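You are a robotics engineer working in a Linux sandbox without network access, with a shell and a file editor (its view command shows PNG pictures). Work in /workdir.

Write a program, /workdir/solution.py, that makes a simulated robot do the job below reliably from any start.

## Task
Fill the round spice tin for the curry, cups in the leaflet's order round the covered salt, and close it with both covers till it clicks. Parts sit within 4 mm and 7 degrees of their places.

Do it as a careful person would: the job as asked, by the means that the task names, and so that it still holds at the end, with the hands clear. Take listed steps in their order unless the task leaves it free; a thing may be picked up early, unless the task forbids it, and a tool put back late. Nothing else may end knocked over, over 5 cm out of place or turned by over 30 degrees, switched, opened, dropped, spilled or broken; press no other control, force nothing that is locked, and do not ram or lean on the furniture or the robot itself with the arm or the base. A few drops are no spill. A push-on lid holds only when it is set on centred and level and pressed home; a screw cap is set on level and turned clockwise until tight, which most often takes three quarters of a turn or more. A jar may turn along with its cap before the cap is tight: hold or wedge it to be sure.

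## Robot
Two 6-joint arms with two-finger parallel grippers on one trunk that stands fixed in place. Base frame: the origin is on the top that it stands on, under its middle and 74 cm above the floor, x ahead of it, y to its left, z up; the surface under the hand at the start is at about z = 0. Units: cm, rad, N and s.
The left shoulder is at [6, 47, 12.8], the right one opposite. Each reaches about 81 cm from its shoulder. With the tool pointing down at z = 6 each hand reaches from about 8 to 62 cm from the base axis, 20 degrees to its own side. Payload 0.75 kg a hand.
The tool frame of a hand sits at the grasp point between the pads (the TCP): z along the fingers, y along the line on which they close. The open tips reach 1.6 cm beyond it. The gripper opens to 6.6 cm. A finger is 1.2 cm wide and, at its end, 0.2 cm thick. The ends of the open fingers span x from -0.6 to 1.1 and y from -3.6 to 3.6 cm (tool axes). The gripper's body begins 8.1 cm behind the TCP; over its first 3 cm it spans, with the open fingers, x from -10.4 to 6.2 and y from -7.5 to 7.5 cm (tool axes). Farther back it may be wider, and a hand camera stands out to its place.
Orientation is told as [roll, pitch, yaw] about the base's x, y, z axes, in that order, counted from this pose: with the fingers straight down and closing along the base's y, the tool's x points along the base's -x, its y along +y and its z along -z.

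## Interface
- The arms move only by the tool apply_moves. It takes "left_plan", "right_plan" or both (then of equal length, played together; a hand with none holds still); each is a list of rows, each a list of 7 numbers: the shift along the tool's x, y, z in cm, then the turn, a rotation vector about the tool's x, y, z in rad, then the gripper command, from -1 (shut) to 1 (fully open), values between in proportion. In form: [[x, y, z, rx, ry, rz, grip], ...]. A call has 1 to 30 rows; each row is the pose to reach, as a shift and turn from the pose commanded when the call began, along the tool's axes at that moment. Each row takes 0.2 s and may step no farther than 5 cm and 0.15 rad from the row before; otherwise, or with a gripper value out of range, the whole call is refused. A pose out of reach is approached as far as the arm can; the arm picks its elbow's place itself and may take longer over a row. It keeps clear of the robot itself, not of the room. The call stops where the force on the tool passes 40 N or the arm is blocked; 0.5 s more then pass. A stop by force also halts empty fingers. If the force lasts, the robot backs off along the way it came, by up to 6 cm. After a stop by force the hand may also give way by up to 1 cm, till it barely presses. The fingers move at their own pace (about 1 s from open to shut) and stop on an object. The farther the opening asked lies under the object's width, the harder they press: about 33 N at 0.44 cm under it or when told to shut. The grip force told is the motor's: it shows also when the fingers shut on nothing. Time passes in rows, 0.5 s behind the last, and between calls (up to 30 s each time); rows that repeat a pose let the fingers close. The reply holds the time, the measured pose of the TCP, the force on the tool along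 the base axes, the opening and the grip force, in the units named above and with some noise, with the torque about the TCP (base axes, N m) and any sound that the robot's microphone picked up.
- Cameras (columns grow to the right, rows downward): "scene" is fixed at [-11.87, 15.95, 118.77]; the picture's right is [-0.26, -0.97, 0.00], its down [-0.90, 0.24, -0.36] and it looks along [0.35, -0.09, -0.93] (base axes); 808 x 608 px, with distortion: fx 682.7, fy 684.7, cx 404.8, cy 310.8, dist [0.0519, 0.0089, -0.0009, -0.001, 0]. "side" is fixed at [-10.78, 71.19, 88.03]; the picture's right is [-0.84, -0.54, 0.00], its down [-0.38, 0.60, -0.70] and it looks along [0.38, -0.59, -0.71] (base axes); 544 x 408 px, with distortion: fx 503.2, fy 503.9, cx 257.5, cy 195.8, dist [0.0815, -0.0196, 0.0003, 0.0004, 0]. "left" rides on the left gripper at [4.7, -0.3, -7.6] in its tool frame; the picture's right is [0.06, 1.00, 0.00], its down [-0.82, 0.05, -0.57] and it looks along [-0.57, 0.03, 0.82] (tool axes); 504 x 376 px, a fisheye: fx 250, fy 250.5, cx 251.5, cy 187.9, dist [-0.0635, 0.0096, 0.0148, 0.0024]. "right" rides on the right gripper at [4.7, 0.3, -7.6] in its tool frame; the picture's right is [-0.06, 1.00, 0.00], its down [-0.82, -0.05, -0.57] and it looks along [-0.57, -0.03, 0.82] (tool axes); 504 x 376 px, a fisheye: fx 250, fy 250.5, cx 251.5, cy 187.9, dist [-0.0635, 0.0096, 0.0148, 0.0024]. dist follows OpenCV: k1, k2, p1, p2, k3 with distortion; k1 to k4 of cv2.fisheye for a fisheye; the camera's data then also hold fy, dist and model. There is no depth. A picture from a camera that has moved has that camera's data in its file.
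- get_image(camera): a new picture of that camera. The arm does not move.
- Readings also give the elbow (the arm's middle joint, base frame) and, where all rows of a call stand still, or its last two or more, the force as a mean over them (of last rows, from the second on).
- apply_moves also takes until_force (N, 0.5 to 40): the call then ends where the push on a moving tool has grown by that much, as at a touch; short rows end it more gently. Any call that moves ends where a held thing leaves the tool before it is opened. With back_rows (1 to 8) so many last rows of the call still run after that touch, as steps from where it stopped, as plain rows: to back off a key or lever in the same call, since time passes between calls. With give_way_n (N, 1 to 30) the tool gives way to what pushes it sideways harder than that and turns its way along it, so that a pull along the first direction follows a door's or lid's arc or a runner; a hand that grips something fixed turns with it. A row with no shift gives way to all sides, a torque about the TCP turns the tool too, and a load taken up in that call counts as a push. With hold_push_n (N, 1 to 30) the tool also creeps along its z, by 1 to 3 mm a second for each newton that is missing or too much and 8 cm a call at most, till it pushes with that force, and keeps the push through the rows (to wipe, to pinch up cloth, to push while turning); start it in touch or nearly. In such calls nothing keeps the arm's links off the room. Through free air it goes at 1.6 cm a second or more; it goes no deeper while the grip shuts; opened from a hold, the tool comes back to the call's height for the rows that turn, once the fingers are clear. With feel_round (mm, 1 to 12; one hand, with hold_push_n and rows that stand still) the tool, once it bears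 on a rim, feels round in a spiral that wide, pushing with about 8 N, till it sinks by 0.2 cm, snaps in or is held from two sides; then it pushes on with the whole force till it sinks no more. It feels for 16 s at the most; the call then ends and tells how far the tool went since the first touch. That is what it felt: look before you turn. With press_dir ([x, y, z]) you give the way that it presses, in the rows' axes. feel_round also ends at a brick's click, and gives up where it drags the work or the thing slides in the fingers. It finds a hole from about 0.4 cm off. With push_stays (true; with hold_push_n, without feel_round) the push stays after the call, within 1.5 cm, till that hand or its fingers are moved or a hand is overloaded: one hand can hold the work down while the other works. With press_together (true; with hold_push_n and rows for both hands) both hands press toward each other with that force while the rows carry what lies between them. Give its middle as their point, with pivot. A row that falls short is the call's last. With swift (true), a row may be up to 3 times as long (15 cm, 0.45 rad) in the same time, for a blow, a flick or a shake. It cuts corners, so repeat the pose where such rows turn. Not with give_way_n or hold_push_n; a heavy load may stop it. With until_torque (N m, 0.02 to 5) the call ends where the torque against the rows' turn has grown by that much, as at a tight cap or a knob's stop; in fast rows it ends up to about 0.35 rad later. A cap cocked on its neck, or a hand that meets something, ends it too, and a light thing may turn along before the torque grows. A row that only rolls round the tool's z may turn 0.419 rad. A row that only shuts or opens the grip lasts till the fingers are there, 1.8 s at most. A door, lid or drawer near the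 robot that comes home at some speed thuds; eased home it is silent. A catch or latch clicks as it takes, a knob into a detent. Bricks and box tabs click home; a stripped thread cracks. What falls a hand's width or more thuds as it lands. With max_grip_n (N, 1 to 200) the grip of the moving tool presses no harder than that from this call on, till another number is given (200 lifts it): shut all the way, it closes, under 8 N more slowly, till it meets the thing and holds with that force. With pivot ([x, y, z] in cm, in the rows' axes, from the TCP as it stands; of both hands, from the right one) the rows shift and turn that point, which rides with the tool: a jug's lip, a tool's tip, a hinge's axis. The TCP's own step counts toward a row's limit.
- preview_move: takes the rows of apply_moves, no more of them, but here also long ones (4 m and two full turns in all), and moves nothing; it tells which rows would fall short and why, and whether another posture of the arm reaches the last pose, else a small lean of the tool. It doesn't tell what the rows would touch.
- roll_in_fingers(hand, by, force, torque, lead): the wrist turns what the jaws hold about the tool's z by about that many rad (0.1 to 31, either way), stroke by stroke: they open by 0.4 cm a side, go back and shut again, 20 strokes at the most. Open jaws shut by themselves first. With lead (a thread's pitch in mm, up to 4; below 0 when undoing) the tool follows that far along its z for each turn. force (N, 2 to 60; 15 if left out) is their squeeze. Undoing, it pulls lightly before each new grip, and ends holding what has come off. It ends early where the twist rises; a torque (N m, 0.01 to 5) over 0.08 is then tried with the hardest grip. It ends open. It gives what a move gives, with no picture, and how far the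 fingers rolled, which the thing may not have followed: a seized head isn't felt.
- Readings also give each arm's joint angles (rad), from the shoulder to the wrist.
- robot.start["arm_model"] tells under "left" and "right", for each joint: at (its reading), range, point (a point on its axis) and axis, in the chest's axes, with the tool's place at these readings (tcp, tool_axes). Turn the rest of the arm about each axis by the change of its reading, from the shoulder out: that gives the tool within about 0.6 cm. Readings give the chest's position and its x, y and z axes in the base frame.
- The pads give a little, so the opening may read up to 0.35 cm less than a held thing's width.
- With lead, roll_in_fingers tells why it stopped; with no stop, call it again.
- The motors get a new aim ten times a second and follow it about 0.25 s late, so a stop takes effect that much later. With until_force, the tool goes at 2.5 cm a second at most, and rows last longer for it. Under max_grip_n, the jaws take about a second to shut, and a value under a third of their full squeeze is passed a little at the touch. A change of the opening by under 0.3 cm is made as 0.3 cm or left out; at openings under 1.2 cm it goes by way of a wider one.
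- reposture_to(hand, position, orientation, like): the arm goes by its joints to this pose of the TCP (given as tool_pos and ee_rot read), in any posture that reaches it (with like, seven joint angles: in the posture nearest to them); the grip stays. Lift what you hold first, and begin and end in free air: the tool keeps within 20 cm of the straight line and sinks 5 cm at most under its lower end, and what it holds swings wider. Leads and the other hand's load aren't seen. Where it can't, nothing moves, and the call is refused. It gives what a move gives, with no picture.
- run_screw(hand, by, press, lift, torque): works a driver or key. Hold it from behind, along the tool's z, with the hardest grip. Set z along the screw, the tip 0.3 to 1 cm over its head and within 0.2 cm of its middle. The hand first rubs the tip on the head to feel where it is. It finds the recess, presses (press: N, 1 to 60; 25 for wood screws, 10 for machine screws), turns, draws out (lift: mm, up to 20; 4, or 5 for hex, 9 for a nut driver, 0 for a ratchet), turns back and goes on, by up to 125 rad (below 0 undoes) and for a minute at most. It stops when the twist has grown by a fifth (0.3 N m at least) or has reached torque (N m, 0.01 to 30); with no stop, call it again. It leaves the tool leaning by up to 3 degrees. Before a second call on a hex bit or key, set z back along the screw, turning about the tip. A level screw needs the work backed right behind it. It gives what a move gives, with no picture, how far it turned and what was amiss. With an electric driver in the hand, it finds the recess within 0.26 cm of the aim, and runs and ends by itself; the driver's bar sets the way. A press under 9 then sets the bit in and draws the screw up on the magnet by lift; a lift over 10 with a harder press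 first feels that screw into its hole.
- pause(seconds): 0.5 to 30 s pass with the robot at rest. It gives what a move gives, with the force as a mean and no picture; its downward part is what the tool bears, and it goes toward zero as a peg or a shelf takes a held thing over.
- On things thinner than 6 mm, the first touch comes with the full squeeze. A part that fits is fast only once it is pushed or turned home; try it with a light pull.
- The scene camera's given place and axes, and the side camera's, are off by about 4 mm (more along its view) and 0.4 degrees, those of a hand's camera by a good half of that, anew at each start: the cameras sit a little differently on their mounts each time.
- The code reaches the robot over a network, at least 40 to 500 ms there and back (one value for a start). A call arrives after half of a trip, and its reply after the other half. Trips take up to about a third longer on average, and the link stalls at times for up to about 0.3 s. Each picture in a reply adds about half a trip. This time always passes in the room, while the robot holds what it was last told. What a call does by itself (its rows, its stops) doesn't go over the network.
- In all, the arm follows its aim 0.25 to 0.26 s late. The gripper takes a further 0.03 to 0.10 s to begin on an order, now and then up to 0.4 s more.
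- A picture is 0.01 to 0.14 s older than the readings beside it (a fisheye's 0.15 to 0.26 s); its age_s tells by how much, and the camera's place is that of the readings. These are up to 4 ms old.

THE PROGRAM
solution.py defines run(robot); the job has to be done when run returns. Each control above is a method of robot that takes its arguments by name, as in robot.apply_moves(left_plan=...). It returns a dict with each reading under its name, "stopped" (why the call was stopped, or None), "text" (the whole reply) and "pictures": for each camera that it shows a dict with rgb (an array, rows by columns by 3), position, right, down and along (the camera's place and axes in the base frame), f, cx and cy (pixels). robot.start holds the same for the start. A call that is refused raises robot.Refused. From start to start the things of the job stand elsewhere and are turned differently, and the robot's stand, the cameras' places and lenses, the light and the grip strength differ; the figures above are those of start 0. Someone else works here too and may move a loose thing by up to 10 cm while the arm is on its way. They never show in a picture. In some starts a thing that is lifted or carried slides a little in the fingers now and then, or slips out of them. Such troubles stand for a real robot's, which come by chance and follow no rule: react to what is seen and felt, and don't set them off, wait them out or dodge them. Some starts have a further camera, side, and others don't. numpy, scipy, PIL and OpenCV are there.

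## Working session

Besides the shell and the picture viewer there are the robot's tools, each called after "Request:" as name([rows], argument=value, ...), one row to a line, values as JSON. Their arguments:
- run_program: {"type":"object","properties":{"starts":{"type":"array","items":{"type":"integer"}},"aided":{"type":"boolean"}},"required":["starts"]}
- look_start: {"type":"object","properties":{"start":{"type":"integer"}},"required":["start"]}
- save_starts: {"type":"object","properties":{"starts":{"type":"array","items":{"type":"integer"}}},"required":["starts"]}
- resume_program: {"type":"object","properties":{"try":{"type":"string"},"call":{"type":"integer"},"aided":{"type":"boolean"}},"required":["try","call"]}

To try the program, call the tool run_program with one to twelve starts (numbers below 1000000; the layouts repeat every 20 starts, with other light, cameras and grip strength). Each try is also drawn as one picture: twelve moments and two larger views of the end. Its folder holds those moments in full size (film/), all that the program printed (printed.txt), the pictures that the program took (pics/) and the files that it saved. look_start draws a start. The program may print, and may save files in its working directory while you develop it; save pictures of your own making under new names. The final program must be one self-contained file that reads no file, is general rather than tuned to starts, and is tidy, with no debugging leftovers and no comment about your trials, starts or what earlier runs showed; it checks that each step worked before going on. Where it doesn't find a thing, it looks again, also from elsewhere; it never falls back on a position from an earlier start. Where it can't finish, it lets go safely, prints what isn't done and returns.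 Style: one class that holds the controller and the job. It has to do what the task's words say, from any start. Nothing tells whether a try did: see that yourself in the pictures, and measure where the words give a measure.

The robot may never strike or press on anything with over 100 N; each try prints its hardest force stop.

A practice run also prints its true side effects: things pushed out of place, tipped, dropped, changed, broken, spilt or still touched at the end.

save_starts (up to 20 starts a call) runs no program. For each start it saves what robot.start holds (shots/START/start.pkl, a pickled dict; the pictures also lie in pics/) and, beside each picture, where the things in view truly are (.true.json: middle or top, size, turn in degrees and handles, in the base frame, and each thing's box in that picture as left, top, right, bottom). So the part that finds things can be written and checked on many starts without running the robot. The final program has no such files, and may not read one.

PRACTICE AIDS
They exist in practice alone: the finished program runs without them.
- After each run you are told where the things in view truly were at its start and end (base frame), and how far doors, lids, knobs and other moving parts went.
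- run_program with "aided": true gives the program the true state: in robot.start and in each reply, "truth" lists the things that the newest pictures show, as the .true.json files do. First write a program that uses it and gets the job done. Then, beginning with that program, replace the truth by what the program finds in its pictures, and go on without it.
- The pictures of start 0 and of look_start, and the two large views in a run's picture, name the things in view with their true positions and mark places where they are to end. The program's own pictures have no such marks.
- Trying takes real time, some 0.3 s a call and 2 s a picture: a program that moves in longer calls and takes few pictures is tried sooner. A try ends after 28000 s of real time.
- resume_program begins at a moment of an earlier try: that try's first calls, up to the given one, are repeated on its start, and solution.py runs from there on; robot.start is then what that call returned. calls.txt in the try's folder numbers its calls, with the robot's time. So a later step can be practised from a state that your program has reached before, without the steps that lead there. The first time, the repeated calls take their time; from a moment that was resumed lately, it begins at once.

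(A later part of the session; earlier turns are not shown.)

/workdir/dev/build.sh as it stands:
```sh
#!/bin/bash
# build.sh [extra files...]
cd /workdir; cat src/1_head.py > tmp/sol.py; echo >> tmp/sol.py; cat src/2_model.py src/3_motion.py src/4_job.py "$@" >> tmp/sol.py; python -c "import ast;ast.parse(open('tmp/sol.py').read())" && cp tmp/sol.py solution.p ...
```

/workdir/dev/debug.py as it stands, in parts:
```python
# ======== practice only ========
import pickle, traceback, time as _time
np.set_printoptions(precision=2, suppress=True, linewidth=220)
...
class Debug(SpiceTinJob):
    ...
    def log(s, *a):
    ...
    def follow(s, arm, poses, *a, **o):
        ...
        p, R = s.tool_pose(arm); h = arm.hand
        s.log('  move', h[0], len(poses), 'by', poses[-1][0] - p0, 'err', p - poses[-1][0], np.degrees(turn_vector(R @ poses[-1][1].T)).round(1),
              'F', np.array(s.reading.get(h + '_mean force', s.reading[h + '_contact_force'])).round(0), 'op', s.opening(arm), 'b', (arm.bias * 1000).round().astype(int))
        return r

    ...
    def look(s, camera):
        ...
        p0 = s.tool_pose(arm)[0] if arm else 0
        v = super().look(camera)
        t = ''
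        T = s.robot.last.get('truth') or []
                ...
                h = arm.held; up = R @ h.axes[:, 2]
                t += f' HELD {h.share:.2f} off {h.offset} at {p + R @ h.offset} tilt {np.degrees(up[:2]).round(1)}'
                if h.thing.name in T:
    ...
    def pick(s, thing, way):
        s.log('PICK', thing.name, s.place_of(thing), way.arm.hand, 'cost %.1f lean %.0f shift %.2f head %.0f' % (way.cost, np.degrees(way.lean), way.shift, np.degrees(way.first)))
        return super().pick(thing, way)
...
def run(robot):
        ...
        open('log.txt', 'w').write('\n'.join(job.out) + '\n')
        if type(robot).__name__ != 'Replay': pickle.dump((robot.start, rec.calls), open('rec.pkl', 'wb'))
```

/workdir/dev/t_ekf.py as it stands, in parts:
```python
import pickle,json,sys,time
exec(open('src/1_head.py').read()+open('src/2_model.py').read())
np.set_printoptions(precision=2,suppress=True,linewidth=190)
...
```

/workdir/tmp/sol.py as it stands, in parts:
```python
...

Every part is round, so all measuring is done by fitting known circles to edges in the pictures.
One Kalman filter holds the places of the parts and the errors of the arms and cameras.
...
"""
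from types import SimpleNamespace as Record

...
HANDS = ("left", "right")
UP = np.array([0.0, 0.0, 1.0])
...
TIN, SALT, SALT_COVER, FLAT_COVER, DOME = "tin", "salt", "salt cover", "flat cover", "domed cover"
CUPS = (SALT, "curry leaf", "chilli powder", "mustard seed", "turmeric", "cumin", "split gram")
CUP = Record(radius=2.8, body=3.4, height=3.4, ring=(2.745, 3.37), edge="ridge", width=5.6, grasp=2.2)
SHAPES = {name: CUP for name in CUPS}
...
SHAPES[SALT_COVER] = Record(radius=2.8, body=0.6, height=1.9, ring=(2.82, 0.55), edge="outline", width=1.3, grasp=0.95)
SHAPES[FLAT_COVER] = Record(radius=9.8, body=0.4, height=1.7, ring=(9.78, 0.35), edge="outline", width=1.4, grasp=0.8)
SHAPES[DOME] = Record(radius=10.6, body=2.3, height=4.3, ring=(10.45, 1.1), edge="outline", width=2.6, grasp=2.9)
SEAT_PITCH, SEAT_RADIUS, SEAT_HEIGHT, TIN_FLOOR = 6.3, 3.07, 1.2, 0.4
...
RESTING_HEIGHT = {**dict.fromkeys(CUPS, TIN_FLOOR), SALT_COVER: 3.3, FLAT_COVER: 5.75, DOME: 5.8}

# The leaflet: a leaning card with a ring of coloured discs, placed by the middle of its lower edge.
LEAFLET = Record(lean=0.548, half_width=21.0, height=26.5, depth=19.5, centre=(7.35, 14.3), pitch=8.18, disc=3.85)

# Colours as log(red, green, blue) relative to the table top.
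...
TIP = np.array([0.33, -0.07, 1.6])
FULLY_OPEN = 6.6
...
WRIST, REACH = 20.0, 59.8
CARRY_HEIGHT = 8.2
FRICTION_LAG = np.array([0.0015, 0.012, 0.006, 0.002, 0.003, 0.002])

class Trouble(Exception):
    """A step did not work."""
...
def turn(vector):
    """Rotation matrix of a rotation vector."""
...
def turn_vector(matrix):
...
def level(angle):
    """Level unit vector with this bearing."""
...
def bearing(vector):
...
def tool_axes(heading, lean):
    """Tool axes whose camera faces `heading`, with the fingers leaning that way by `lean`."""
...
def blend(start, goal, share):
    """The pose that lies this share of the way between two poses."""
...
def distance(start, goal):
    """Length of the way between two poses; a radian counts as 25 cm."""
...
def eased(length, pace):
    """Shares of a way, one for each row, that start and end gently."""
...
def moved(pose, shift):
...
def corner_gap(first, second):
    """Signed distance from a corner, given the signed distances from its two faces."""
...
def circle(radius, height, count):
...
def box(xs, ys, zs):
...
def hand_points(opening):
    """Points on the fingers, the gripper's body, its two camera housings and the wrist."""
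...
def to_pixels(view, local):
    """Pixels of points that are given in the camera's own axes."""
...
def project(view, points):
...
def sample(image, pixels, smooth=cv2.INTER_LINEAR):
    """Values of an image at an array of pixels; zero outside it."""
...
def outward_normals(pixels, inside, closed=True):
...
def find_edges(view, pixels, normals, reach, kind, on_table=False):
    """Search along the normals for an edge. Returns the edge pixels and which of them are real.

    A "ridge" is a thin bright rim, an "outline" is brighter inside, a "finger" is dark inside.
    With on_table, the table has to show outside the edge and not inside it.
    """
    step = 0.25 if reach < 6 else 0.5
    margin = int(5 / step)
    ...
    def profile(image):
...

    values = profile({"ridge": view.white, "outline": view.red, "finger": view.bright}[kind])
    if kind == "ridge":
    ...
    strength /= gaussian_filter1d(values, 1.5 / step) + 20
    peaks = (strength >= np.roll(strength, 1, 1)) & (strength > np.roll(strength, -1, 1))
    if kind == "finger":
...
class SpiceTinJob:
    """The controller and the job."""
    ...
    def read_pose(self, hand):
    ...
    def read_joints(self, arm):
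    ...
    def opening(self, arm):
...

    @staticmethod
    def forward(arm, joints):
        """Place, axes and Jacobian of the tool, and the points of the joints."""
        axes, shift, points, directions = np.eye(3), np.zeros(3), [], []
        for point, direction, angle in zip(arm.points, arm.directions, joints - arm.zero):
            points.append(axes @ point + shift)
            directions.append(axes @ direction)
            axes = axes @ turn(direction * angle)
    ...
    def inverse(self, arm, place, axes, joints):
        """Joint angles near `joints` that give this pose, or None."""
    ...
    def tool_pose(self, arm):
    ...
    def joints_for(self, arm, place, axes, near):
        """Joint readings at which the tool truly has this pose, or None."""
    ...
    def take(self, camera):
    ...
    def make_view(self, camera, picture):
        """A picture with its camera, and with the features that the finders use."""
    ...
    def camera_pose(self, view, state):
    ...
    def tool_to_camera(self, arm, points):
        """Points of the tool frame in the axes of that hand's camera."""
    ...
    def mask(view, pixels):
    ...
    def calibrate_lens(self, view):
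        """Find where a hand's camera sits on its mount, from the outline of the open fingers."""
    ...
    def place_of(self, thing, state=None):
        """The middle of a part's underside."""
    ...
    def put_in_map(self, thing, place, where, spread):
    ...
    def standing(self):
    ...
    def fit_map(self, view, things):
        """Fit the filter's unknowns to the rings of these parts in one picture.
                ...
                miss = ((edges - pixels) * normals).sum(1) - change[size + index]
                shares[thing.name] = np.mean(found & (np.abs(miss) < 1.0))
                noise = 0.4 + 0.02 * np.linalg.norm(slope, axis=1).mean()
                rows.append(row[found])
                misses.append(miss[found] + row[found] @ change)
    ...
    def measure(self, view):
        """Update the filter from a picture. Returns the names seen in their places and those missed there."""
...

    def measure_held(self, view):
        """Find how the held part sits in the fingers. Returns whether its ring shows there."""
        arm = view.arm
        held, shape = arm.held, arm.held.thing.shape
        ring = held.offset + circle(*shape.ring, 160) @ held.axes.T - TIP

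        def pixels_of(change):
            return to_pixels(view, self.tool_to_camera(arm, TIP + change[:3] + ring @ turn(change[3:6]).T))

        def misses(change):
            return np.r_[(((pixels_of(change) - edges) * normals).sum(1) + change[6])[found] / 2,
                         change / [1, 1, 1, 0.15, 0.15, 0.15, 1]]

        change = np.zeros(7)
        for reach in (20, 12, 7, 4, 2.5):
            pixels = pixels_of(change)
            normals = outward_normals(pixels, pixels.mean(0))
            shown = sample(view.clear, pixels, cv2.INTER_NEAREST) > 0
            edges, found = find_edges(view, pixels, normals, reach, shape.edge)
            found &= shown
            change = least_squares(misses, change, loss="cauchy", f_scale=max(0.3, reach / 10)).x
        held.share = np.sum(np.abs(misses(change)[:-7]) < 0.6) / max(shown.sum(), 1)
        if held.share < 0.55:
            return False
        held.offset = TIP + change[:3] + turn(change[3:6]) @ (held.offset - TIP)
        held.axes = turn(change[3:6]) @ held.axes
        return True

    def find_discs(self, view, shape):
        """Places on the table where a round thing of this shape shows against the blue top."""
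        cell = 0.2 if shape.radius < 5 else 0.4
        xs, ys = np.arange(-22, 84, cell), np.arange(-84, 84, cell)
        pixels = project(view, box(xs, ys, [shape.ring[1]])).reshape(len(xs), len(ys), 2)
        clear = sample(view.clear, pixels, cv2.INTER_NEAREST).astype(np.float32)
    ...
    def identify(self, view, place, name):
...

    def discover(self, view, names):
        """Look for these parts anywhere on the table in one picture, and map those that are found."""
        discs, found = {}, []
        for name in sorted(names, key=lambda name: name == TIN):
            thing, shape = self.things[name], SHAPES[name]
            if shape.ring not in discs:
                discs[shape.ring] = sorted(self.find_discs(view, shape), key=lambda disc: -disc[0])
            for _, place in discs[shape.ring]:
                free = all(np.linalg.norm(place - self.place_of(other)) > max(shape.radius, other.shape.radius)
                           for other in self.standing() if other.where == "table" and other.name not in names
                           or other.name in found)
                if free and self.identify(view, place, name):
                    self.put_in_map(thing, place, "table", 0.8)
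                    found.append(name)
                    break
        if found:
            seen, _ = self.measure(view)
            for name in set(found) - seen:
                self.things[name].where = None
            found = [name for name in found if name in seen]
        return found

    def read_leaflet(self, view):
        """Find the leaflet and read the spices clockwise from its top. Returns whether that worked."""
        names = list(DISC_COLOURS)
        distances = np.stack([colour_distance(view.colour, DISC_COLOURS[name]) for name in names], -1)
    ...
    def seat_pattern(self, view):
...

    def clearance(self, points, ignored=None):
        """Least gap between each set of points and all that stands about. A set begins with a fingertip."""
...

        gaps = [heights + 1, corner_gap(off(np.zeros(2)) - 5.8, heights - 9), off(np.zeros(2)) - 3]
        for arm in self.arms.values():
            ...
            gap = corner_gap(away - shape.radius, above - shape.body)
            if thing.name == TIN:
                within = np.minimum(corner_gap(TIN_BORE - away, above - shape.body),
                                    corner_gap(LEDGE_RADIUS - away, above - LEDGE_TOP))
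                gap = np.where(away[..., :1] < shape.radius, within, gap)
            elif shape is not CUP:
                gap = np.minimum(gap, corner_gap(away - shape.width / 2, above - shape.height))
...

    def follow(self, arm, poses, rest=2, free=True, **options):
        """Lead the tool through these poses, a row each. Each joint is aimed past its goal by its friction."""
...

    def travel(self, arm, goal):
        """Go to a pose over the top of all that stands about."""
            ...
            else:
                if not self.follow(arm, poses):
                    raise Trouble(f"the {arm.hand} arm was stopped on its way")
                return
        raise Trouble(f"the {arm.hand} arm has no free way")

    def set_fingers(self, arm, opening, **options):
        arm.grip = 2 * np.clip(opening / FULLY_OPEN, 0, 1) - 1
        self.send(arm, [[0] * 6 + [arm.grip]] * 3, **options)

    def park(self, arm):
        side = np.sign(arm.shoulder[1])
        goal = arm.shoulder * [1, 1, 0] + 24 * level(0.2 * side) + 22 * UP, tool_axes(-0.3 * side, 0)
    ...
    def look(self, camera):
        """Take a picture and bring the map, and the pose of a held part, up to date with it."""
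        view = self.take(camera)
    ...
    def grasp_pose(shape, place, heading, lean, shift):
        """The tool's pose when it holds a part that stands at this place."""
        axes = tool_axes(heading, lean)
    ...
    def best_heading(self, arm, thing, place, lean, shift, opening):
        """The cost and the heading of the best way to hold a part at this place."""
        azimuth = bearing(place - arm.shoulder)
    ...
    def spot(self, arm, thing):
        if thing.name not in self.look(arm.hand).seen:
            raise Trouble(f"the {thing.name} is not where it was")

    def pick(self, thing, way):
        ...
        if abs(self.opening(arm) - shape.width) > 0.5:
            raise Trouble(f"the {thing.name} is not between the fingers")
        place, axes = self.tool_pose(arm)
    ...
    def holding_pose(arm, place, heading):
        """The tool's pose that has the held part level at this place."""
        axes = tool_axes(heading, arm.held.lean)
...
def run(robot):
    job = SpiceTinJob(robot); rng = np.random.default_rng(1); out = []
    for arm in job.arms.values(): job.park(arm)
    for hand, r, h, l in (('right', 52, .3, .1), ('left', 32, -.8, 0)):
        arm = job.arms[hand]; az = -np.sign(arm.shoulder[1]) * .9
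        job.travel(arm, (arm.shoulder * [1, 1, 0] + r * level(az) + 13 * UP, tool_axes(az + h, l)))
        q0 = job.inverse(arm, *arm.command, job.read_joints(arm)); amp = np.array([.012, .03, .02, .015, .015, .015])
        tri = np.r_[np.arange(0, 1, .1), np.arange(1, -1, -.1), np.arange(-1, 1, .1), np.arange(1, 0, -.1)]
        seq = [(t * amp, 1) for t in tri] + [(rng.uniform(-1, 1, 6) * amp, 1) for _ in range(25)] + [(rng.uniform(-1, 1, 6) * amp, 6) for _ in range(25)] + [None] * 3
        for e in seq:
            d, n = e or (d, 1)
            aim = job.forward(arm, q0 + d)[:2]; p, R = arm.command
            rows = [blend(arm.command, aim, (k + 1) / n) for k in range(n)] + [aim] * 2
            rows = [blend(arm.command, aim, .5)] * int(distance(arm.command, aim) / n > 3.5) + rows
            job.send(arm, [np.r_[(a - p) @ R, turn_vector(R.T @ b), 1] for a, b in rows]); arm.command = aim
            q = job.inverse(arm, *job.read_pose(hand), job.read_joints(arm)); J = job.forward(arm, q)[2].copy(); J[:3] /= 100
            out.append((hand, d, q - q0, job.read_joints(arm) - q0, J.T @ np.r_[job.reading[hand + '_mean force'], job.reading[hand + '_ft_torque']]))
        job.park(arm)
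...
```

```bash
cd /workdir
python - <<'E'
s=open('src/1_head.py').read()
a=s.index('    A "ridge" is a thin'); b=s.index('    step = 0.25 if')
s=s[:a]+'''    A "ridge" is a thin bright line, an "outline" is brighter inside, a "finger" is dark inside,
    and a "rim" is a ridge or else any change of colour.
    With on_table, the table has to show outside the edge and not inside it.
    """
'''+s[b:]
a=s.index('    values = profile({'); b=s.index('    peaks = (strength >=')
s=s[:a]+'''    values = profile({"outline": view.red, "finger": view.bright}.get(kind, view.white))
    if kind in ("ridge", "rim"):
        strength = -gaussian_filter1d(values, 1 / step, order=2, truncate=5) / step ** 2 / 0.02
    else:
        strength = gaussian_filter1d(values, 0.7 / step, order=1) / step / (0.06 if kind == "finger" else -0.025)
    strength /= gaussian_filter1d(values, 1.5 / step) + 20
    if kind == "rim":
        change = np.linalg.norm(gaussian_filter1d(profile(view.colour), 0.6 / step, axis=1, order=1), axis=2) / step
        strength = np.maximum(strength, 1.6 * change / (change + 0.04))
'''+s[b:]
s=s.replace('ring=(2.745, 3.37), edge="ridge"','ring=(2.745, 3.37), edge="rim"')
s=s.replace('width=5.6, grasp','width=5.55, grasp').replace("width=1.4, grasp","width=1.75, grasp").replace("width=2.6, grasp","width=2.9, grasp")
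s=s.replace("FRICTION_LAG = np.array([0.0015, 0.012, 0.006, 0.002, 0.003, 0.002])","FRICTION_LAG = np.array([0.0015, 0.007, 0.005, 0.001, 0.002, 0.002])\nLAG_BY_REACH = np.array([0, 0.0002, 0, 0, 0, 0])")
open('src/1_head.py','w').write(s)

s=open('src/2_model.py').read()
a=s.index('    def measure_held('); b=s.index('    def find_discs(')
s=s[:a]+'''    def measure_held(self, view):
        """Follow how the held part sits in the fingers. Returns whether its ring shows there."""
        arm = view.arm
        held, shape = arm.held, arm.held.thing.shape
        ring = held.offset + circle(*shape.ring, 160) @ held.axes.T - TIP

        def pixels_of(change):
            return to_pixels(view, self.tool_to_camera(arm, TIP + change[:3] + ring @ turn(change[3:6]).T))

        def misses(change):
            return (((pixels_of(change) - edges) * normals).sum(1) + change[6])[found]

        def errors(change):
            return np.r_[misses(change) / np.sqrt(1 + np.abs(misses(change)) / reach * 4) / 5, change / spreads]

        for reaches, freedom in (((4, 3), 1), ((24, 16, 10, 6, 4, 3), 6)):
            change, spreads = np.zeros(7), np.r_[freedom * np.array([0.08, 0.04, 0.08, 0.012, 0.012, 0.012]), 0.7]
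            for reach in reaches:
                pixels = pixels_of(change)
                normals = outward_normals(pixels, pixels.mean(0))
                shown = sample(view.clear, pixels, cv2.INTER_NEAREST) > 0
                edges, found = find_edges(view, pixels, normals, reach, "rim")
                found &= shown
                change = least_squares(errors, change).x
            held.share = np.sum(np.abs(misses(change)) < 1.8) / max(shown.sum(), 1)
            if held.share > 0.7:
                held.offset = TIP + change[:3] + turn(change[3:6]) @ (held.offset - TIP)
                held.axes = turn(change[3:6]) @ held.axes
                held.slid = freedom > 1
                return True
        return False

'''+s[b:]
a=s.index('    def discover('); b=s.index('    def read_leaflet(')
s=s[:a]+'''    def discover(self, view, names):
        """Look for these parts anywhere on the table in one picture. Maps and returns those that are found."""
        discs, found = {}, set()
        for name in names:
            thing, shape = self.things[name], SHAPES[name]
            others = [other for other in self.standing() if other.where == "table"
                      and (other.name not in names or other.name in found)]
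            if shape.ring not in discs:
                discs[shape.ring] = sorted(self.find_discs(view, shape), key=lambda disc: -disc[0])
            for _, place in discs[shape.ring]:
                if any(np.linalg.norm(place - self.place_of(other)) < max(shape.radius, other.shape.radius)
                       for other in others) or not self.identify(view, place, name):
                    continue
                before = self.state.copy(), self.covariance.copy(), thing.where, thing.z
                self.put_in_map(thing, place, "table", 0.8)
                state, covariance, shares = self.fit_map(view, [thing])
                if shares.get(name, 0) > 0.55:
                    self.state, self.covariance = state, covariance
                    found.add(name)
                    break
                self.state, self.covariance, thing.where, thing.z = before
            view.place, view.axes = self.camera_pose(view, self.state)
        return found

'''+s[b:]
s=s.replace('''shares[thing.name] = np.mean(found & (np.abs(miss) < 1.0))
                noise = 0.4 + 0.02 * np.linalg.norm(slope, axis=1).mean()
''','''noise = 0.4 + 0.025 * np.linalg.norm(slope, axis=1).mean()
                shares[thing.name] = np.mean(found & (np.abs(miss) < 0.4 + 1.3 * noise))
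''')
open('src/2_model.py','w').write(s)

s=open('src/3_motion.py').read()
a=s.index('    def follow('); b=s.index('    def travel(')
s=s[:a]+'''    def follow(self, arm, poses, rest=2, free=True, fine=False):
        """Lead the tool through these poses, a row each.

        Each joint is aimed past its goal by its friction, except in a fine correction.
        After a move in free air, what the joints fell short by is added to later aims.
        """
        joints, aims = self.inverse(arm, *self.read_pose(arm.hand), self.read_joints(arm)), [arm.command]
        for pose in poses:
            wanted = self.joints_for(arm, *pose, joints)
            if wanted is None:
                raise Trouble(f"the {arm.hand} hand can't reach that far")
            if not fine:
                lag = FRICTION_LAG + LAG_BY_REACH * np.linalg.norm((pose[0] - arm.shoulder)[:2])
                arm.play = np.clip(arm.play + 6 * (wanted - joints), -lag, lag)
            joints = wanted
            last, aim = aims[-1], self.forward(arm, wanted + arm.bias + arm.play)[:2]
            count = int(distance(last, aim) / 3.7) + 1
            aims += [blend(last, aim, (k + 1) / count) for k in range(count)]
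        aims = aims[1:] + [aims[-1]] * rest
        for first in range(0, len(aims), 30):
            self.aim(arm, aims[first:first + 30])
        if free:
            lag = wanted + arm.bias - self.inverse(arm, *self.read_pose(arm.hand), self.read_joints(arm))
            arm.bias = np.clip(lag, -0.04, 0.04)

    def aim(self, arm, aims):
        """Command these poses in one call, and check that it ran as asked."""
        place, axes = arm.command
        self.send(arm, [np.r_[(at - place) @ axes, turn_vector(axes.T @ at_axes), arm.grip] for at, at_axes in aims])
        arm.command = aims[-1]
        if self.reading["stopped"] or "commanded pose is now" in self.reading["text"]:
            arm.command, arm.play, arm.bias = self.read_pose(arm.hand), np.zeros(6), np.zeros(6)
            raise Trouble(f"the {arm.hand} arm was stopped: {self.reading['stopped'] or 'out of reach'}")

    def glide(self, arm, goal, pace=1.5, **options):
        """Move straight to a pose."""
        start = self.tool_pose(arm)
        self.follow(arm, [blend(start, goal, share) for share in eased(distance(start, goal), pace)], **options)

    def centre(self, arm, goal, within):
        """Correct the tool's place till it is this near the goal across, and near enough in height."""
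        for _ in range(8):
            place, axes = self.tool_pose(arm)
            miss = goal[0] - place
            if not -0.5 < miss[2] < 0.3 or distance((goal[0], axes), goal) > 0.6:
                self.glide(arm, goal)
            elif np.hypot(*miss[:2]) > within:
                self.follow(arm, [(place + miss * [1, 1, 0], axes)], fine=True)
            else:
                return

'''+s[b:]
s=s.replace('''                if not self.follow(arm, poses):
                    raise Trouble(f"the {arm.hand} arm was stopped on its way")
                return
''','''                self.follow(arm, poses)
                return
''')
s=s.replace('''    def park(self, arm):
''','''    def rise(self, arm):
        """Lift the hand and its load to the height at which they pass over all parts."""
        place, axes = self.tool_pose(arm)
        lift = (CARRY_HEIGHT - (place + self.load_points(arm) @ axes.T)[:, 2].min()) * UP
        if lift[2] < 0.8:
            return
        for pull in (0, 0.5, 1, 2, 4):
            goal = place + lift - pull * level(bearing(place - arm.shoulder)), axes
            if self.posture(arm, goal, self.read_joints(arm)) is not None:
                break
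        self.glide(arm, goal, pace=1.2)

    def park(self, arm):
''')
open('src/3_motion.py','w').write(s)
E
cat > src/4_job.py <<'E'

    # ---- Finding things

    def look(self, camera):
        """Take a picture and bring the map, and the pose of a held part, up to date with it."""
        view = self.take(camera)
        for arm in self.arms.values():
            if not arm.held:
                continue
            held, shape = arm.held, arm.held.thing.shape
            if arm is view.arm:
                view.holds = self.measure_held(view)
            outline = np.vstack([circle(shape.radius, height, 48) for height in (0, shape.body)])
            place, axes = self.tool_pose(arm)
            self.mask(view, project(view, place + (held.offset + outline @ held.axes.T) @ axes.T))
        self.digest(view)
        return view

    def digest(self, view):
        view.seen, view.missed = self.measure(view)
        view.seen |= self.discover(view, [name for name, thing in self.things.items() if thing.where is None
                                          or thing.where == "table" and name in view.missed])
        view.missed -= view.seen
        if TIN in view.seen and view.arm and not self.seats:
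            self.seat_votes = self.seat_votes + self.seat_pattern(view)
        if not self.leaflet and not view.arm:
            self.read_leaflet(view)

    def search(self, done):
        """Look about until `done` holds: with the arms out of the way, then from many places."""
        if done():
            return
        for arm in self.arms.values():
            self.park(arm)
        for camera in self.fixed_cameras + list(HANDS):
            self.look(camera)
        for radius, swing in ((24, 0.8), (24, 1.6), (40, 0.9), (40, 0.2), (24, -0.6), (22, 2.1)):
            for arm in self.arms.values():
                if done():
                    return
                azimuth = -swing * np.sign(arm.shoulder[1])
                self.travel(arm, (arm.shoulder * [1, 1, 0] + radius * level(azimuth) + 24 * UP, tool_axes(azimuth, 0)))
                for camera in [arm.hand] + self.fixed_cameras:
                    self.look(camera)
                self.park(arm)

    def survey(self):
        """Find all parts, read the leaflet and see how the seats lie in the tin."""
        pictures = self.robot.start["pictures"]
        for hand in HANDS:
            self.calibrate_lens(self.make_view(hand, pictures[hand]))
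        for camera in self.fixed_cameras + list(HANDS):
            self.digest(self.make_view(camera, pictures[camera]))
        for arm in self.arms.values():
            self.park(arm)
        self.look("scene")
        self.search(lambda: self.leaflet and len(self.standing()) == len(self.things))
        tin = self.place_of(self.things[TIN])
        arm = min(self.arms.values(), key=lambda arm: np.linalg.norm(tin - arm.shoulder))
        heading = bearing(tin - arm.shoulder)
        for swing in (0.5, -0.5):
            self.travel(arm, (tin - 9 * level(heading) + 16 * UP, tool_axes(heading + swing, 0.1)))
            self.look(arm.hand)
        angle = np.radians(self.seat_votes.argmax() / 2)
        angle -= np.pi / 3 * round(angle / (np.pi / 3))
        self.seats = {name: SEAT_PITCH * level(angle - k * np.pi / 3) for k, name in enumerate(self.leaflet.order)}

    def target(self, thing):
        """Where a part belongs."""
        base = self.things[SALT if thing.name == SALT_COVER else TIN]
        return self.place_of(base) * [1, 1, 0] + self.seats.get(thing.name, 0) + RESTING_HEIGHT[thing.name] * UP

    # ---- Planning

    @staticmethod
    def grasp_pose(shape, place, heading, lean, shift):
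        """The tool's pose when it holds a part that stands at this place."""
        axes = tool_axes(heading, lean)
        return place + (shape.grasp + 0.4 * abs(np.sin(lean))) * UP + shift * level(heading) - axes @ TIP, axes

    def best_heading(self, arm, thing, place, lean, shift, opening):
        """The cost and the heading of the best way to hold a part at this place."""
        azimuth = bearing(place - arm.shoulder)
        rolls = np.radians(np.arange(-155, 156, 5))
        poses = [self.grasp_pose(thing.shape, place, azimuth + roll, lean, shift) for roll in rolls]
        places, axes = np.array([pose[0] for pose in poses]), np.array([pose[1] for pose in poses])
        wrists = places - WRIST * axes[..., 2] - arm.shoulder
        spare = REACH - np.linalg.norm(wrists + (CARRY_HEIGHT - place[2]) * UP, axis=1)
        usable = np.flatnonzero(spare > 0)
        if not len(usable):
            return np.inf, None
        points = hand_points(opening)
        fingers, body = points[:, 2] > -6, points[:, 2] < -6
        body[0] = True
        points = places[usable, None] + points @ axes[usable].transpose(0, 2, 1)
        near, far = self.clearance(points[:, fingers], thing), self.clearance(points[:, body], thing)
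        costs = (0.15 * np.abs(rolls[usable]) + 0.15 * np.maximum(0, 3 - spare[usable]) + 0.3 * np.maximum(0, 1 - near)
                 + 6 * np.maximum(0, 0.3 - near) + np.maximum(0, 1 - far))
        for index in np.argsort(costs):
            pose = poses[usable[index]]
            if min(near[index], far[index]) > -0.1 and self.posture(arm, pose) is not None:
                return costs[index], azimuth + rolls[usable[index]]
        return np.inf, None

    def free_spots(self, thing, arms):
        """Places on the table with room for a part, those nearest to the arms first."""
        spots = box(np.arange(14, 56, 2.5), np.arange(-50, 51, 2.5), [0])
        room = self.clearance(spots[:, None] + UP, thing, walk_in=False) - thing.shape.radius
        reaches = np.array([np.linalg.norm((spots - arm.shoulder)[:, :2], axis=1) for arm in arms])
        costs = 0.1 * np.abs(reaches - 42).max(0) + np.maximum(0, 5 - room)
        return spots[[index for index in np.argsort(costs) if room[index] > 2]]

    def plan(self, thing):
        """The next carry for a part: to its place, or to a spot on the table from where that is easier."""
        known = {}

        def hold(arm, place, lean, shift, opening):
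            key = (arm.hand, *place, lean, shift, opening)
            if key not in known:
                known[key] = self.best_heading(arm, thing, place, lean, shift, opening)
            return known[key]

        def best_way(start, goal):
            best, tight = Record(cost=np.inf), thing.name in self.seats and max(start[2], goal[2]) > 0
            for lean, shift, arm in product(LEANS, SHIFTS if tight else [0], self.arms.values()):
                cost, headings = 1.5 * abs(lean) + 0.5 * abs(shift), []
                for place in (goal, start):
                    if cost < best.cost:
                        more, heading = hold(arm, place, lean, shift, self.gap_for(thing, place))
                        cost, headings = cost + more, headings + [heading]
                if cost < best.cost:
                    best = Record(cost=cost, arm=arm, lean=lean, shift=shift, first=headings[1], last=headings[0],
                                  spot=None)
            return best

        start, goal = self.place_of(thing), self.target(thing)
        way = best_way(start, goal)
        if way.cost > RELAY_COST + 0.5:
            for spot in self.free_spots(thing, self.arms.values())[:4]:
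                there = best_way(start, spot)
                there.cost, there.spot = there.cost + best_way(spot, goal).cost + RELAY_COST, spot
                way = min(way, there, key=lambda way: way.cost)
        if way.cost == np.inf:
            raise Trouble(f"neither hand can bring the {thing.name} to its place")
        return way

    @staticmethod
    def gap_for(thing, place):
        """How wide the fingers open round a part at this place: between the cups there is little room."""
        return thing.shape.width + (0.55 if thing.shape is CUP and place[2] > 0 else 1.6)

    # ---- Handling

    def pick(self, thing, way):
        """Take a part up, looking at it again and again on the way down."""
        arm, shape = way.arm, thing.shape
        planned = self.place_of(thing)

        def pose(above):
            return moved(self.grasp_pose(shape, self.place_of(thing), way.first, way.lean, way.shift), above * UP)

        def check():
            if thing.name not in self.look(arm.hand).seen:
                thing.where = None
            if thing.where is None or np.linalg.norm(self.place_of(thing) - planned) > 1.5:
                raise Trouble(f"the {thing.name} is not where it was")

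        for other in self.arms.values():
            if other is not arm:
                self.park(other)
        arm.grip = self.grip_for(self.gap_for(thing, planned))
        self.travel(arm, pose(CARRY_HEIGHT - thing.z))
        check()
        above = shape.height - shape.grasp + 0.9
        self.glide(arm, pose(above))
        check()
        self.centre(arm, pose(above), 0.17)
        self.glide(arm, pose(0), pace=1)
        self.centre(arm, pose(0), 0.17)
        check()
        self.set_fingers(arm, 0, max_grip_n=GRIP_FORCE)
        if abs(self.opening(arm) - shape.width) > 0.4:
            raise Trouble(f"the {thing.name} is not between the fingers")
        place, axes = self.tool_pose(arm)
        offset = (self.place_of(thing) - place) @ axes
        offset[1] = TIP[1] - shape.grasp * axes[2, 1]
        arm.held = Record(thing=thing, offset=offset, axes=axes.T, lean=way.lean, shift=way.shift, slid=False)
        thing.where = "hand"
        self.rise(arm)
        self.check_hold(arm)

    def check_hold(self, arm):
        view = self.look(arm.hand)
        if abs(self.opening(arm) - arm.held.thing.shape.width) > 0.5:
            raise Trouble(f"the {arm.held.thing.name} has slipped")
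        return view

    @staticmethod
    def holding_pose(arm, place, heading):
        """The tool's pose that has the held part level at this place."""
        axes = tool_axes(heading, arm.held.lean)
        axes = turn(np.cross(axes @ arm.held.axes[:, 2], UP)) @ axes
        return place - axes @ arm.held.offset, axes

    def held_place(self, arm):
        place, axes = self.tool_pose(arm)
        return place + axes @ arm.held.offset

    def let_go(self, arm, where):
        thing, place = arm.held.thing, self.held_place(arm)
        place[2] = RESTING_HEIGHT[thing.name] if where == "tin" else 0
        self.set_fingers(arm, self.gap_for(thing, place))
        arm.held = None
        self.put_in_map(thing, place, where, 0.3)
        self.rise(arm)

    def set_down(self, arm, spot, heading):
        """Stand the held part on the table."""
        self.travel(arm, self.holding_pose(arm, spot + CARRY_HEIGHT * UP, heading))
        self.check_hold(arm)
        self.glide(arm, self.holding_pose(arm, spot + 1.2 * UP, heading))
        self.glide(arm, self.holding_pose(arm, spot - 0.1 * UP, heading), pace=0.5, free=False)
        self.let_go(arm, "table")
        self.look(arm.hand)

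    def put(self, thing, way):
        """Bring the held part into its place."""
        arm, rest = way.arm, RESTING_HEIGHT[thing.name]
        inward = -0.12 * self.seats.get(thing.name, np.zeros(3))

        def pose(height, shift=0):
            return self.holding_pose(arm, self.target(thing) * [1, 1, 0] + height * UP + shift, way.last)

        self.travel(arm, pose(CARRY_HEIGHT, inward))
        self.check_hold(arm)
        if thing.shape is CUP:
            self.centre(arm, pose(CARRY_HEIGHT, inward), 0.4)
            self.glide(arm, pose(5, inward))
            self.glide(arm, pose(4.4))
            self.centre(arm, pose(4.4), 0.25)
        hover = ENTRY_HEIGHT[thing.name] + 0.6
        for _ in range(5):
            self.glide(arm, pose(hover))
            self.check_hold(arm)
            self.centre(arm, pose(hover), 0.1)
            self.glide(arm, pose(rest - 0.05), pace=0.5, free=False)
            if self.held_place(arm)[2] > rest + 0.3:
                self.glide(arm, pose(rest - 0.05), pace=0.5, free=False, extra=0.4)
            self.check_hold(arm)
            if self.held_place(arm)[2] < rest + 0.45 or thing.name in (SALT_COVER, DOME):
                break
        if thing.name in (SALT_COVER, DOME):
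            self.press(arm)
        self.let_go(arm, "tin")
        self.look(arm.hand)

    def press(self, arm):
        """Press straight down in steps till something clicks. Returns whether it did."""
        start = self.read_pose(arm.hand)[0]
        for _ in range(12):
            drift = (self.read_pose(arm.hand)[0] - start) * [1, 1, 0]
            goal = moved(arm.command, -0.5 * UP - drift)
            self.aim(arm, [blend(arm.command, goal, 0.5), goal, goal, goal])
            if "heard" in self.reading["text"] or self.reading[arm.hand + "_mean force"][2] > 30:
                break
        heard = "heard" in self.reading["text"]
        self.check_hold(arm)
        self.follow(arm, [self.tool_pose(arm)], free=False)
        return heard

    def recover(self):
        """After a step has failed: make sure that both hands are empty and up."""
        for arm in self.arms.values():
            if arm.held and abs(self.opening(arm) - arm.held.thing.shape.width) > 0.5:
                arm.held.thing.where, arm.held = None, None
            if not arm.held and arm.grip < -0.99:
                self.set_fingers(arm, self.opening(arm) + 0.6)
            self.rise(arm)
            if arm.held:
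                thing = arm.held.thing
                for spot in self.free_spots(thing, [arm])[:30]:
                    cost, heading = self.best_heading(arm, thing, spot, arm.held.lean, arm.held.shift,
                                                      self.gap_for(thing, spot))
                    if cost < 2:
                        self.set_down(arm, spot, heading)
                        break
            self.look(arm.hand)

    def install(self, thing):
        """Bring one part to its place, however often that has to be tried."""
        for _ in range(6):
            try:
                self.look("scene")
                self.search(lambda: thing.where)
                if not thing.where:
                    raise Trouble(f"the {thing.name} is nowhere to be seen")
                way = self.plan(thing)
                self.pick(thing, way)
                if way.spot is not None:
                    self.set_down(way.arm, way.spot, way.last)
                    continue
                self.put(thing, way)
                return
            except Trouble as trouble:
                self.note(trouble)
                self.recover()
        raise Trouble(f"the {thing.name} is not in its place")

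    def note(self, trouble):
        print(trouble)

    def work(self):
        self.survey()
        for name in (SALT, *self.leaflet.order, SALT_COVER, FLAT_COVER, DOME):
            self.install(self.things[name])
        for arm in self.arms.values():
            self.park(arm)


def run(robot):
    SpiceTinJob(robot).work()
E
python - <<'E'
s=open('/workdir/src/1_head.py').read()
s=s.replace("from types import","from itertools import product\nfrom types import")
s=s.replace("\n\n# The leaflet:","\nENTRY_HEIGHT = {**dict.fromkeys(CUPS, 1.3), SALT_COVER: 3.8, FLAT_COVER: 6.7, DOME: 6.7}\n\n# The leaflet:")
s=s.replace("CARRY_HEIGHT = 8.2\n","CARRY_HEIGHT = 8.4\nGRIP_FORCE = 20\nLEANS = np.radians([0, 5, -5, 10, -10, 15, 20, 25, 30, 35, 40])\nSHIFTS = (0, 0.25, -0.2, 0.5)\nRELAY_COST = 1.2\n")
open('/workdir/src/1_head.py','w').write(s)
s=open('/workdir/src/3_motion.py').read()
s=s.replace("def clearance(self, points, ignored=None):","def clearance(self, points, ignored=None, walk_in=True):")
s=s.replace('''            if thing.name == TIN:
                within''','''            if thing.name == TIN and walk_in:
                within''').replace("elif shape is not CUP:","elif shape.height > shape.body:")
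s=s.replace("gaps = [heights + 1, corner_gap(off(np.zeros(2)) - 5.8","gaps = [np.where(heights < 0.3, heights, 99), corner_gap(off(np.zeros(2)) - 5.8")
s=s.replace('''    def set_fingers(self, arm, opening, **options):
        arm.grip = 2 * np.clip(opening / FULLY_OPEN, 0, 1) - 1
''','''    @staticmethod
    def grip_for(opening):
        return 2 * min(opening / FULLY_OPEN, 1) - 1

    def set_fingers(self, arm, opening, **options):
        arm.grip = self.grip_for(opening)
''')
open('/workdir/src/3_motion.py','w').write(s)
s=open('/workdir/src/4_job.py').read()
s=s.replace("self.glide(arm, pose(rest - 0.05), pace=0.5, free=False, extra=0.4)","self.glide(arm, pose(rest - 0.5), pace=0.5, free=False)")
s=s.replace("return thing.shape.width + (0.55 if thing.shape is CUP and place[2] > 0 else 1.6)","return min(thing.shape.width + (0.55 if thing.shape is CUP and place[2] > 0 else 1.6), FULLY_OPEN)")
s=s.replace("return 2 * min(opening / FULLY_OPEN, 1) - 1","")
open('/workdir/src/4_job.py','w').write(s)
s=open('/workdir/dev/debug.py').read()
s=s.replace('''        v = super().look(camera)
''','''        snap = copy.deepcopy({k: x for k, x in s.__dict__.items() if k not in ('robot', 'out', 'snaps', 'reading')})
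        v = super().look(camera)
        s.snaps[s.robot.n] = snap
''').replace("import pickle,","import copy, pickle,").replace("    out = []\n","    out = []\n    snaps = {}\n\n    def note(s, t):\n        s.log('TROUBLE', t); print('T', s.robot.n, t)\n\n    def aim(s, arm, aims):\n        super().aim(arm, aims)\n        if getattr(s, 'pressing', 0): s.log('  press', s.held_place(arm) - s.target(arm.held.thing), 'F', s.reading[arm.hand + '_mean force'], 'cmd', arm.command[0] - s.read_pose(arm.hand)[0])\n\n    def press(s, arm):\n        s.pressing = 1\n        try: return super().press(arm)\n        finally: s.pressing = 0\n")
s=s.replace("pickle.dump((robot.start, rec.calls), open('rec.pkl', 'wb'))","pickle.dump((robot.start, rec.calls), open('rec.pkl', 'wb')); pickle.dump(job.snaps, open('snaps.pkl', 'wb'))")
s=s.replace("f' HELD {h.share:.2f} off","f' HELD {h.share:.2f}{\" SLID\" * h.slid} off").replace("'  move', h[0],","'  fine' if o.get('fine') else '  move', h[0],")
s=s.replace("np.degrees(way.first)))","np.degrees(way.first)), 'RELAY %s' % way.spot if way.spot is not None else '')")
open('/workdir/dev/debug.py','w').write(s)
E
dev/build.sh dev/debug.py; sed -i "s#exec(open('src/1_head.py').read()+open('src/2_model.py').read())#exec(open('tmp/sol.py').read())#" dev/t_disc.py dev/t_ekf.py; python dev/t_disc.py | cut -c1-150
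```

```text
0 scene:0+5 side:4+2 L1 left:6+1 L1 right:2+1 | max err 0.37 [] nf ['mustard seed', 'domed cover'] (True, [0.3, -0.3], -0.01) 1.7s
1 scene:0+8 side:4+1 L1 left:5+1 L1 right:6+0 | max err 0.28 [] nf ['tin'] (True, [61.2, 8.8, 0.0]) 1.5s
2 scene:0+8 side:6+2 L1 left:7+0 L1 right:3+1 | max err 0.66 [] nf [] (True, [0.5, -0.5], 0.02) 1.6s
3 scene:0+7 side:5+1 L1 left:4+1 L1 right:7+0 | max err 0.32 [] nf ['split gram', 'salt cover'] (True, [-0.0, -0.4], 0.01) 1.9s
4 scene:0+7 side:2+2 L1 left:4+2 L1 right:7+0 | max err 0.34 [] nf [] (True, [-0.5, 0.2], 0.02) 1.5s
5 scene:0+6 side:4+2 L1 left:3+3 L1 right:5+0 | max err 1.05 [] nf [] (True, [-0.5, -1.3], -0.0) 1.5s
6 scene:0+9 side:6+0 L1 left:7+1 L1 right:7+1 | max err 0.37 [] nf [] (True, [-0.0, 0.0], 0.02) 1.6s
7 scene:0+7 side:6+1 L1 left:4+1 L1 right:3+0 | max err 0.54 [] nf ['salt', 'mustard seed'] (True, [-0.1, -0.1], -0.0) 1.5s
8 scene:0+10 side:7+1 L1 left:3+0 L1 right:5+0 | max err 0.12 [] nf [] (True, [-0.3, -0.4], -0.01) 1.2s
9 scene:0+9 side:4+2 L1 left:6+0 L1 right:6+0 missed{'tin'} | max err 1.17 [] nf [] (True, [-1.8, 0.6], -0.01) 1.4s
10 scene:0+5 side:1+4 L1 left:5+0 L1 right:6+2 | max err 0.44 [] nf [] (True, [0.0, 0.0], 0.01) 2.0s
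11 scene:0+7 side:3+0 L1 left:4+2 L1 right:4+1 | max err 0.86 [] nf ['tin'] (True, [-1.2, 0.5], 0.0) 1.8s
12 scene:0+9 side:8+0 L1 left:3+1 L1 right:3+0 | max err 0.37 [] nf ['domed cover'] (True, [-0.3, -0.3], 0.02) 1.5s
13 scene:0+8 side:1+1 L1 left:4+0 missed{'salt cover'} L1 right:4+1 | max err 0.73 [] nf ['cumin'] (True, [-0.8, -1.3], 0.01) 1.6s
14 scene:0+9 side:3+2 L1 left:7+0 L1 right:4+0 | max err 0.44 [] nf [] None 1.3s
15 scene:0+5 side:5+1 L1 left:0+2 L1 right:5+1 | max err 0.68 [] nf ['mustard seed', 'flat cover'] (True, [-0.0, -0.2], 0.01) 1.7s
16 scene:0+9 side:8+2 L1 left:5+0 L1 right:7+0 | max err 1.03 [] nf [] (True, [0.8, -0.6], -0.02) 1.3s
17 scene:0+8 side:0+2 missed{'tin'} L1 left:5+0 L1 right:4+1 | max err 0.57 [] nf [] (True, [-0.3, 0.4], -0.02) 1.5s
18 scene:0+10 side:6+0 L1 left:4+0 L1 right:4+1 | max err 0.54 [] nf [] (True, [-0.2, 0.6], -0.02) 1.5s
19 scene:0+7 side:3+0 L1 left:2+2 L1 right:2+0 | max err 0.30 [] nf ['salt', 'domed cover'] (True, [-0.1, -0.1], -0.0) 1.5s
```

```bash
cd /workdir; ls; wc -l src/*.py dev/*.py solution.py
```

```text
dev
pics
runs
shots
solution.py
src
start0
tmp
   235 src/1_head.py
   492 src/2_model.py
   180 src/3_motion.py
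   321 src/4_job.py
    20 dev/an1.py
    14 dev/an2.py
    15 dev/an3.py
    17 dev/an4.py
    19 dev/an5.py
    42 dev/cal1.py
    27 dev/cal2.py
    32 dev/col.py
    32 dev/col2.py
    26 dev/col3.py
    35 dev/ctl.py
   103 dev/debug.py
    28 dev/exp2.py
    25 dev/exp3.py
    21 dev/exp_fric.py
    39 dev/fing.py
    23 dev/fric.py
    41 dev/kin.py
    48 dev/leaf.py
    19 dev/plt.py
    42 dev/replay.py
    44 dev/sweep.py
    12 dev/t_d2.py
    25 dev/t_disc.py
    28 dev/t_ekf.py
    19 dev/t_plan.py
    16 dev/t_seat.py
    36 dev/t_seat2.py
    47 dev/t_seat3.py
    17 dev/truthjob.py
    66 dev/vis.py
  1332 solution.py
  3538 total
```

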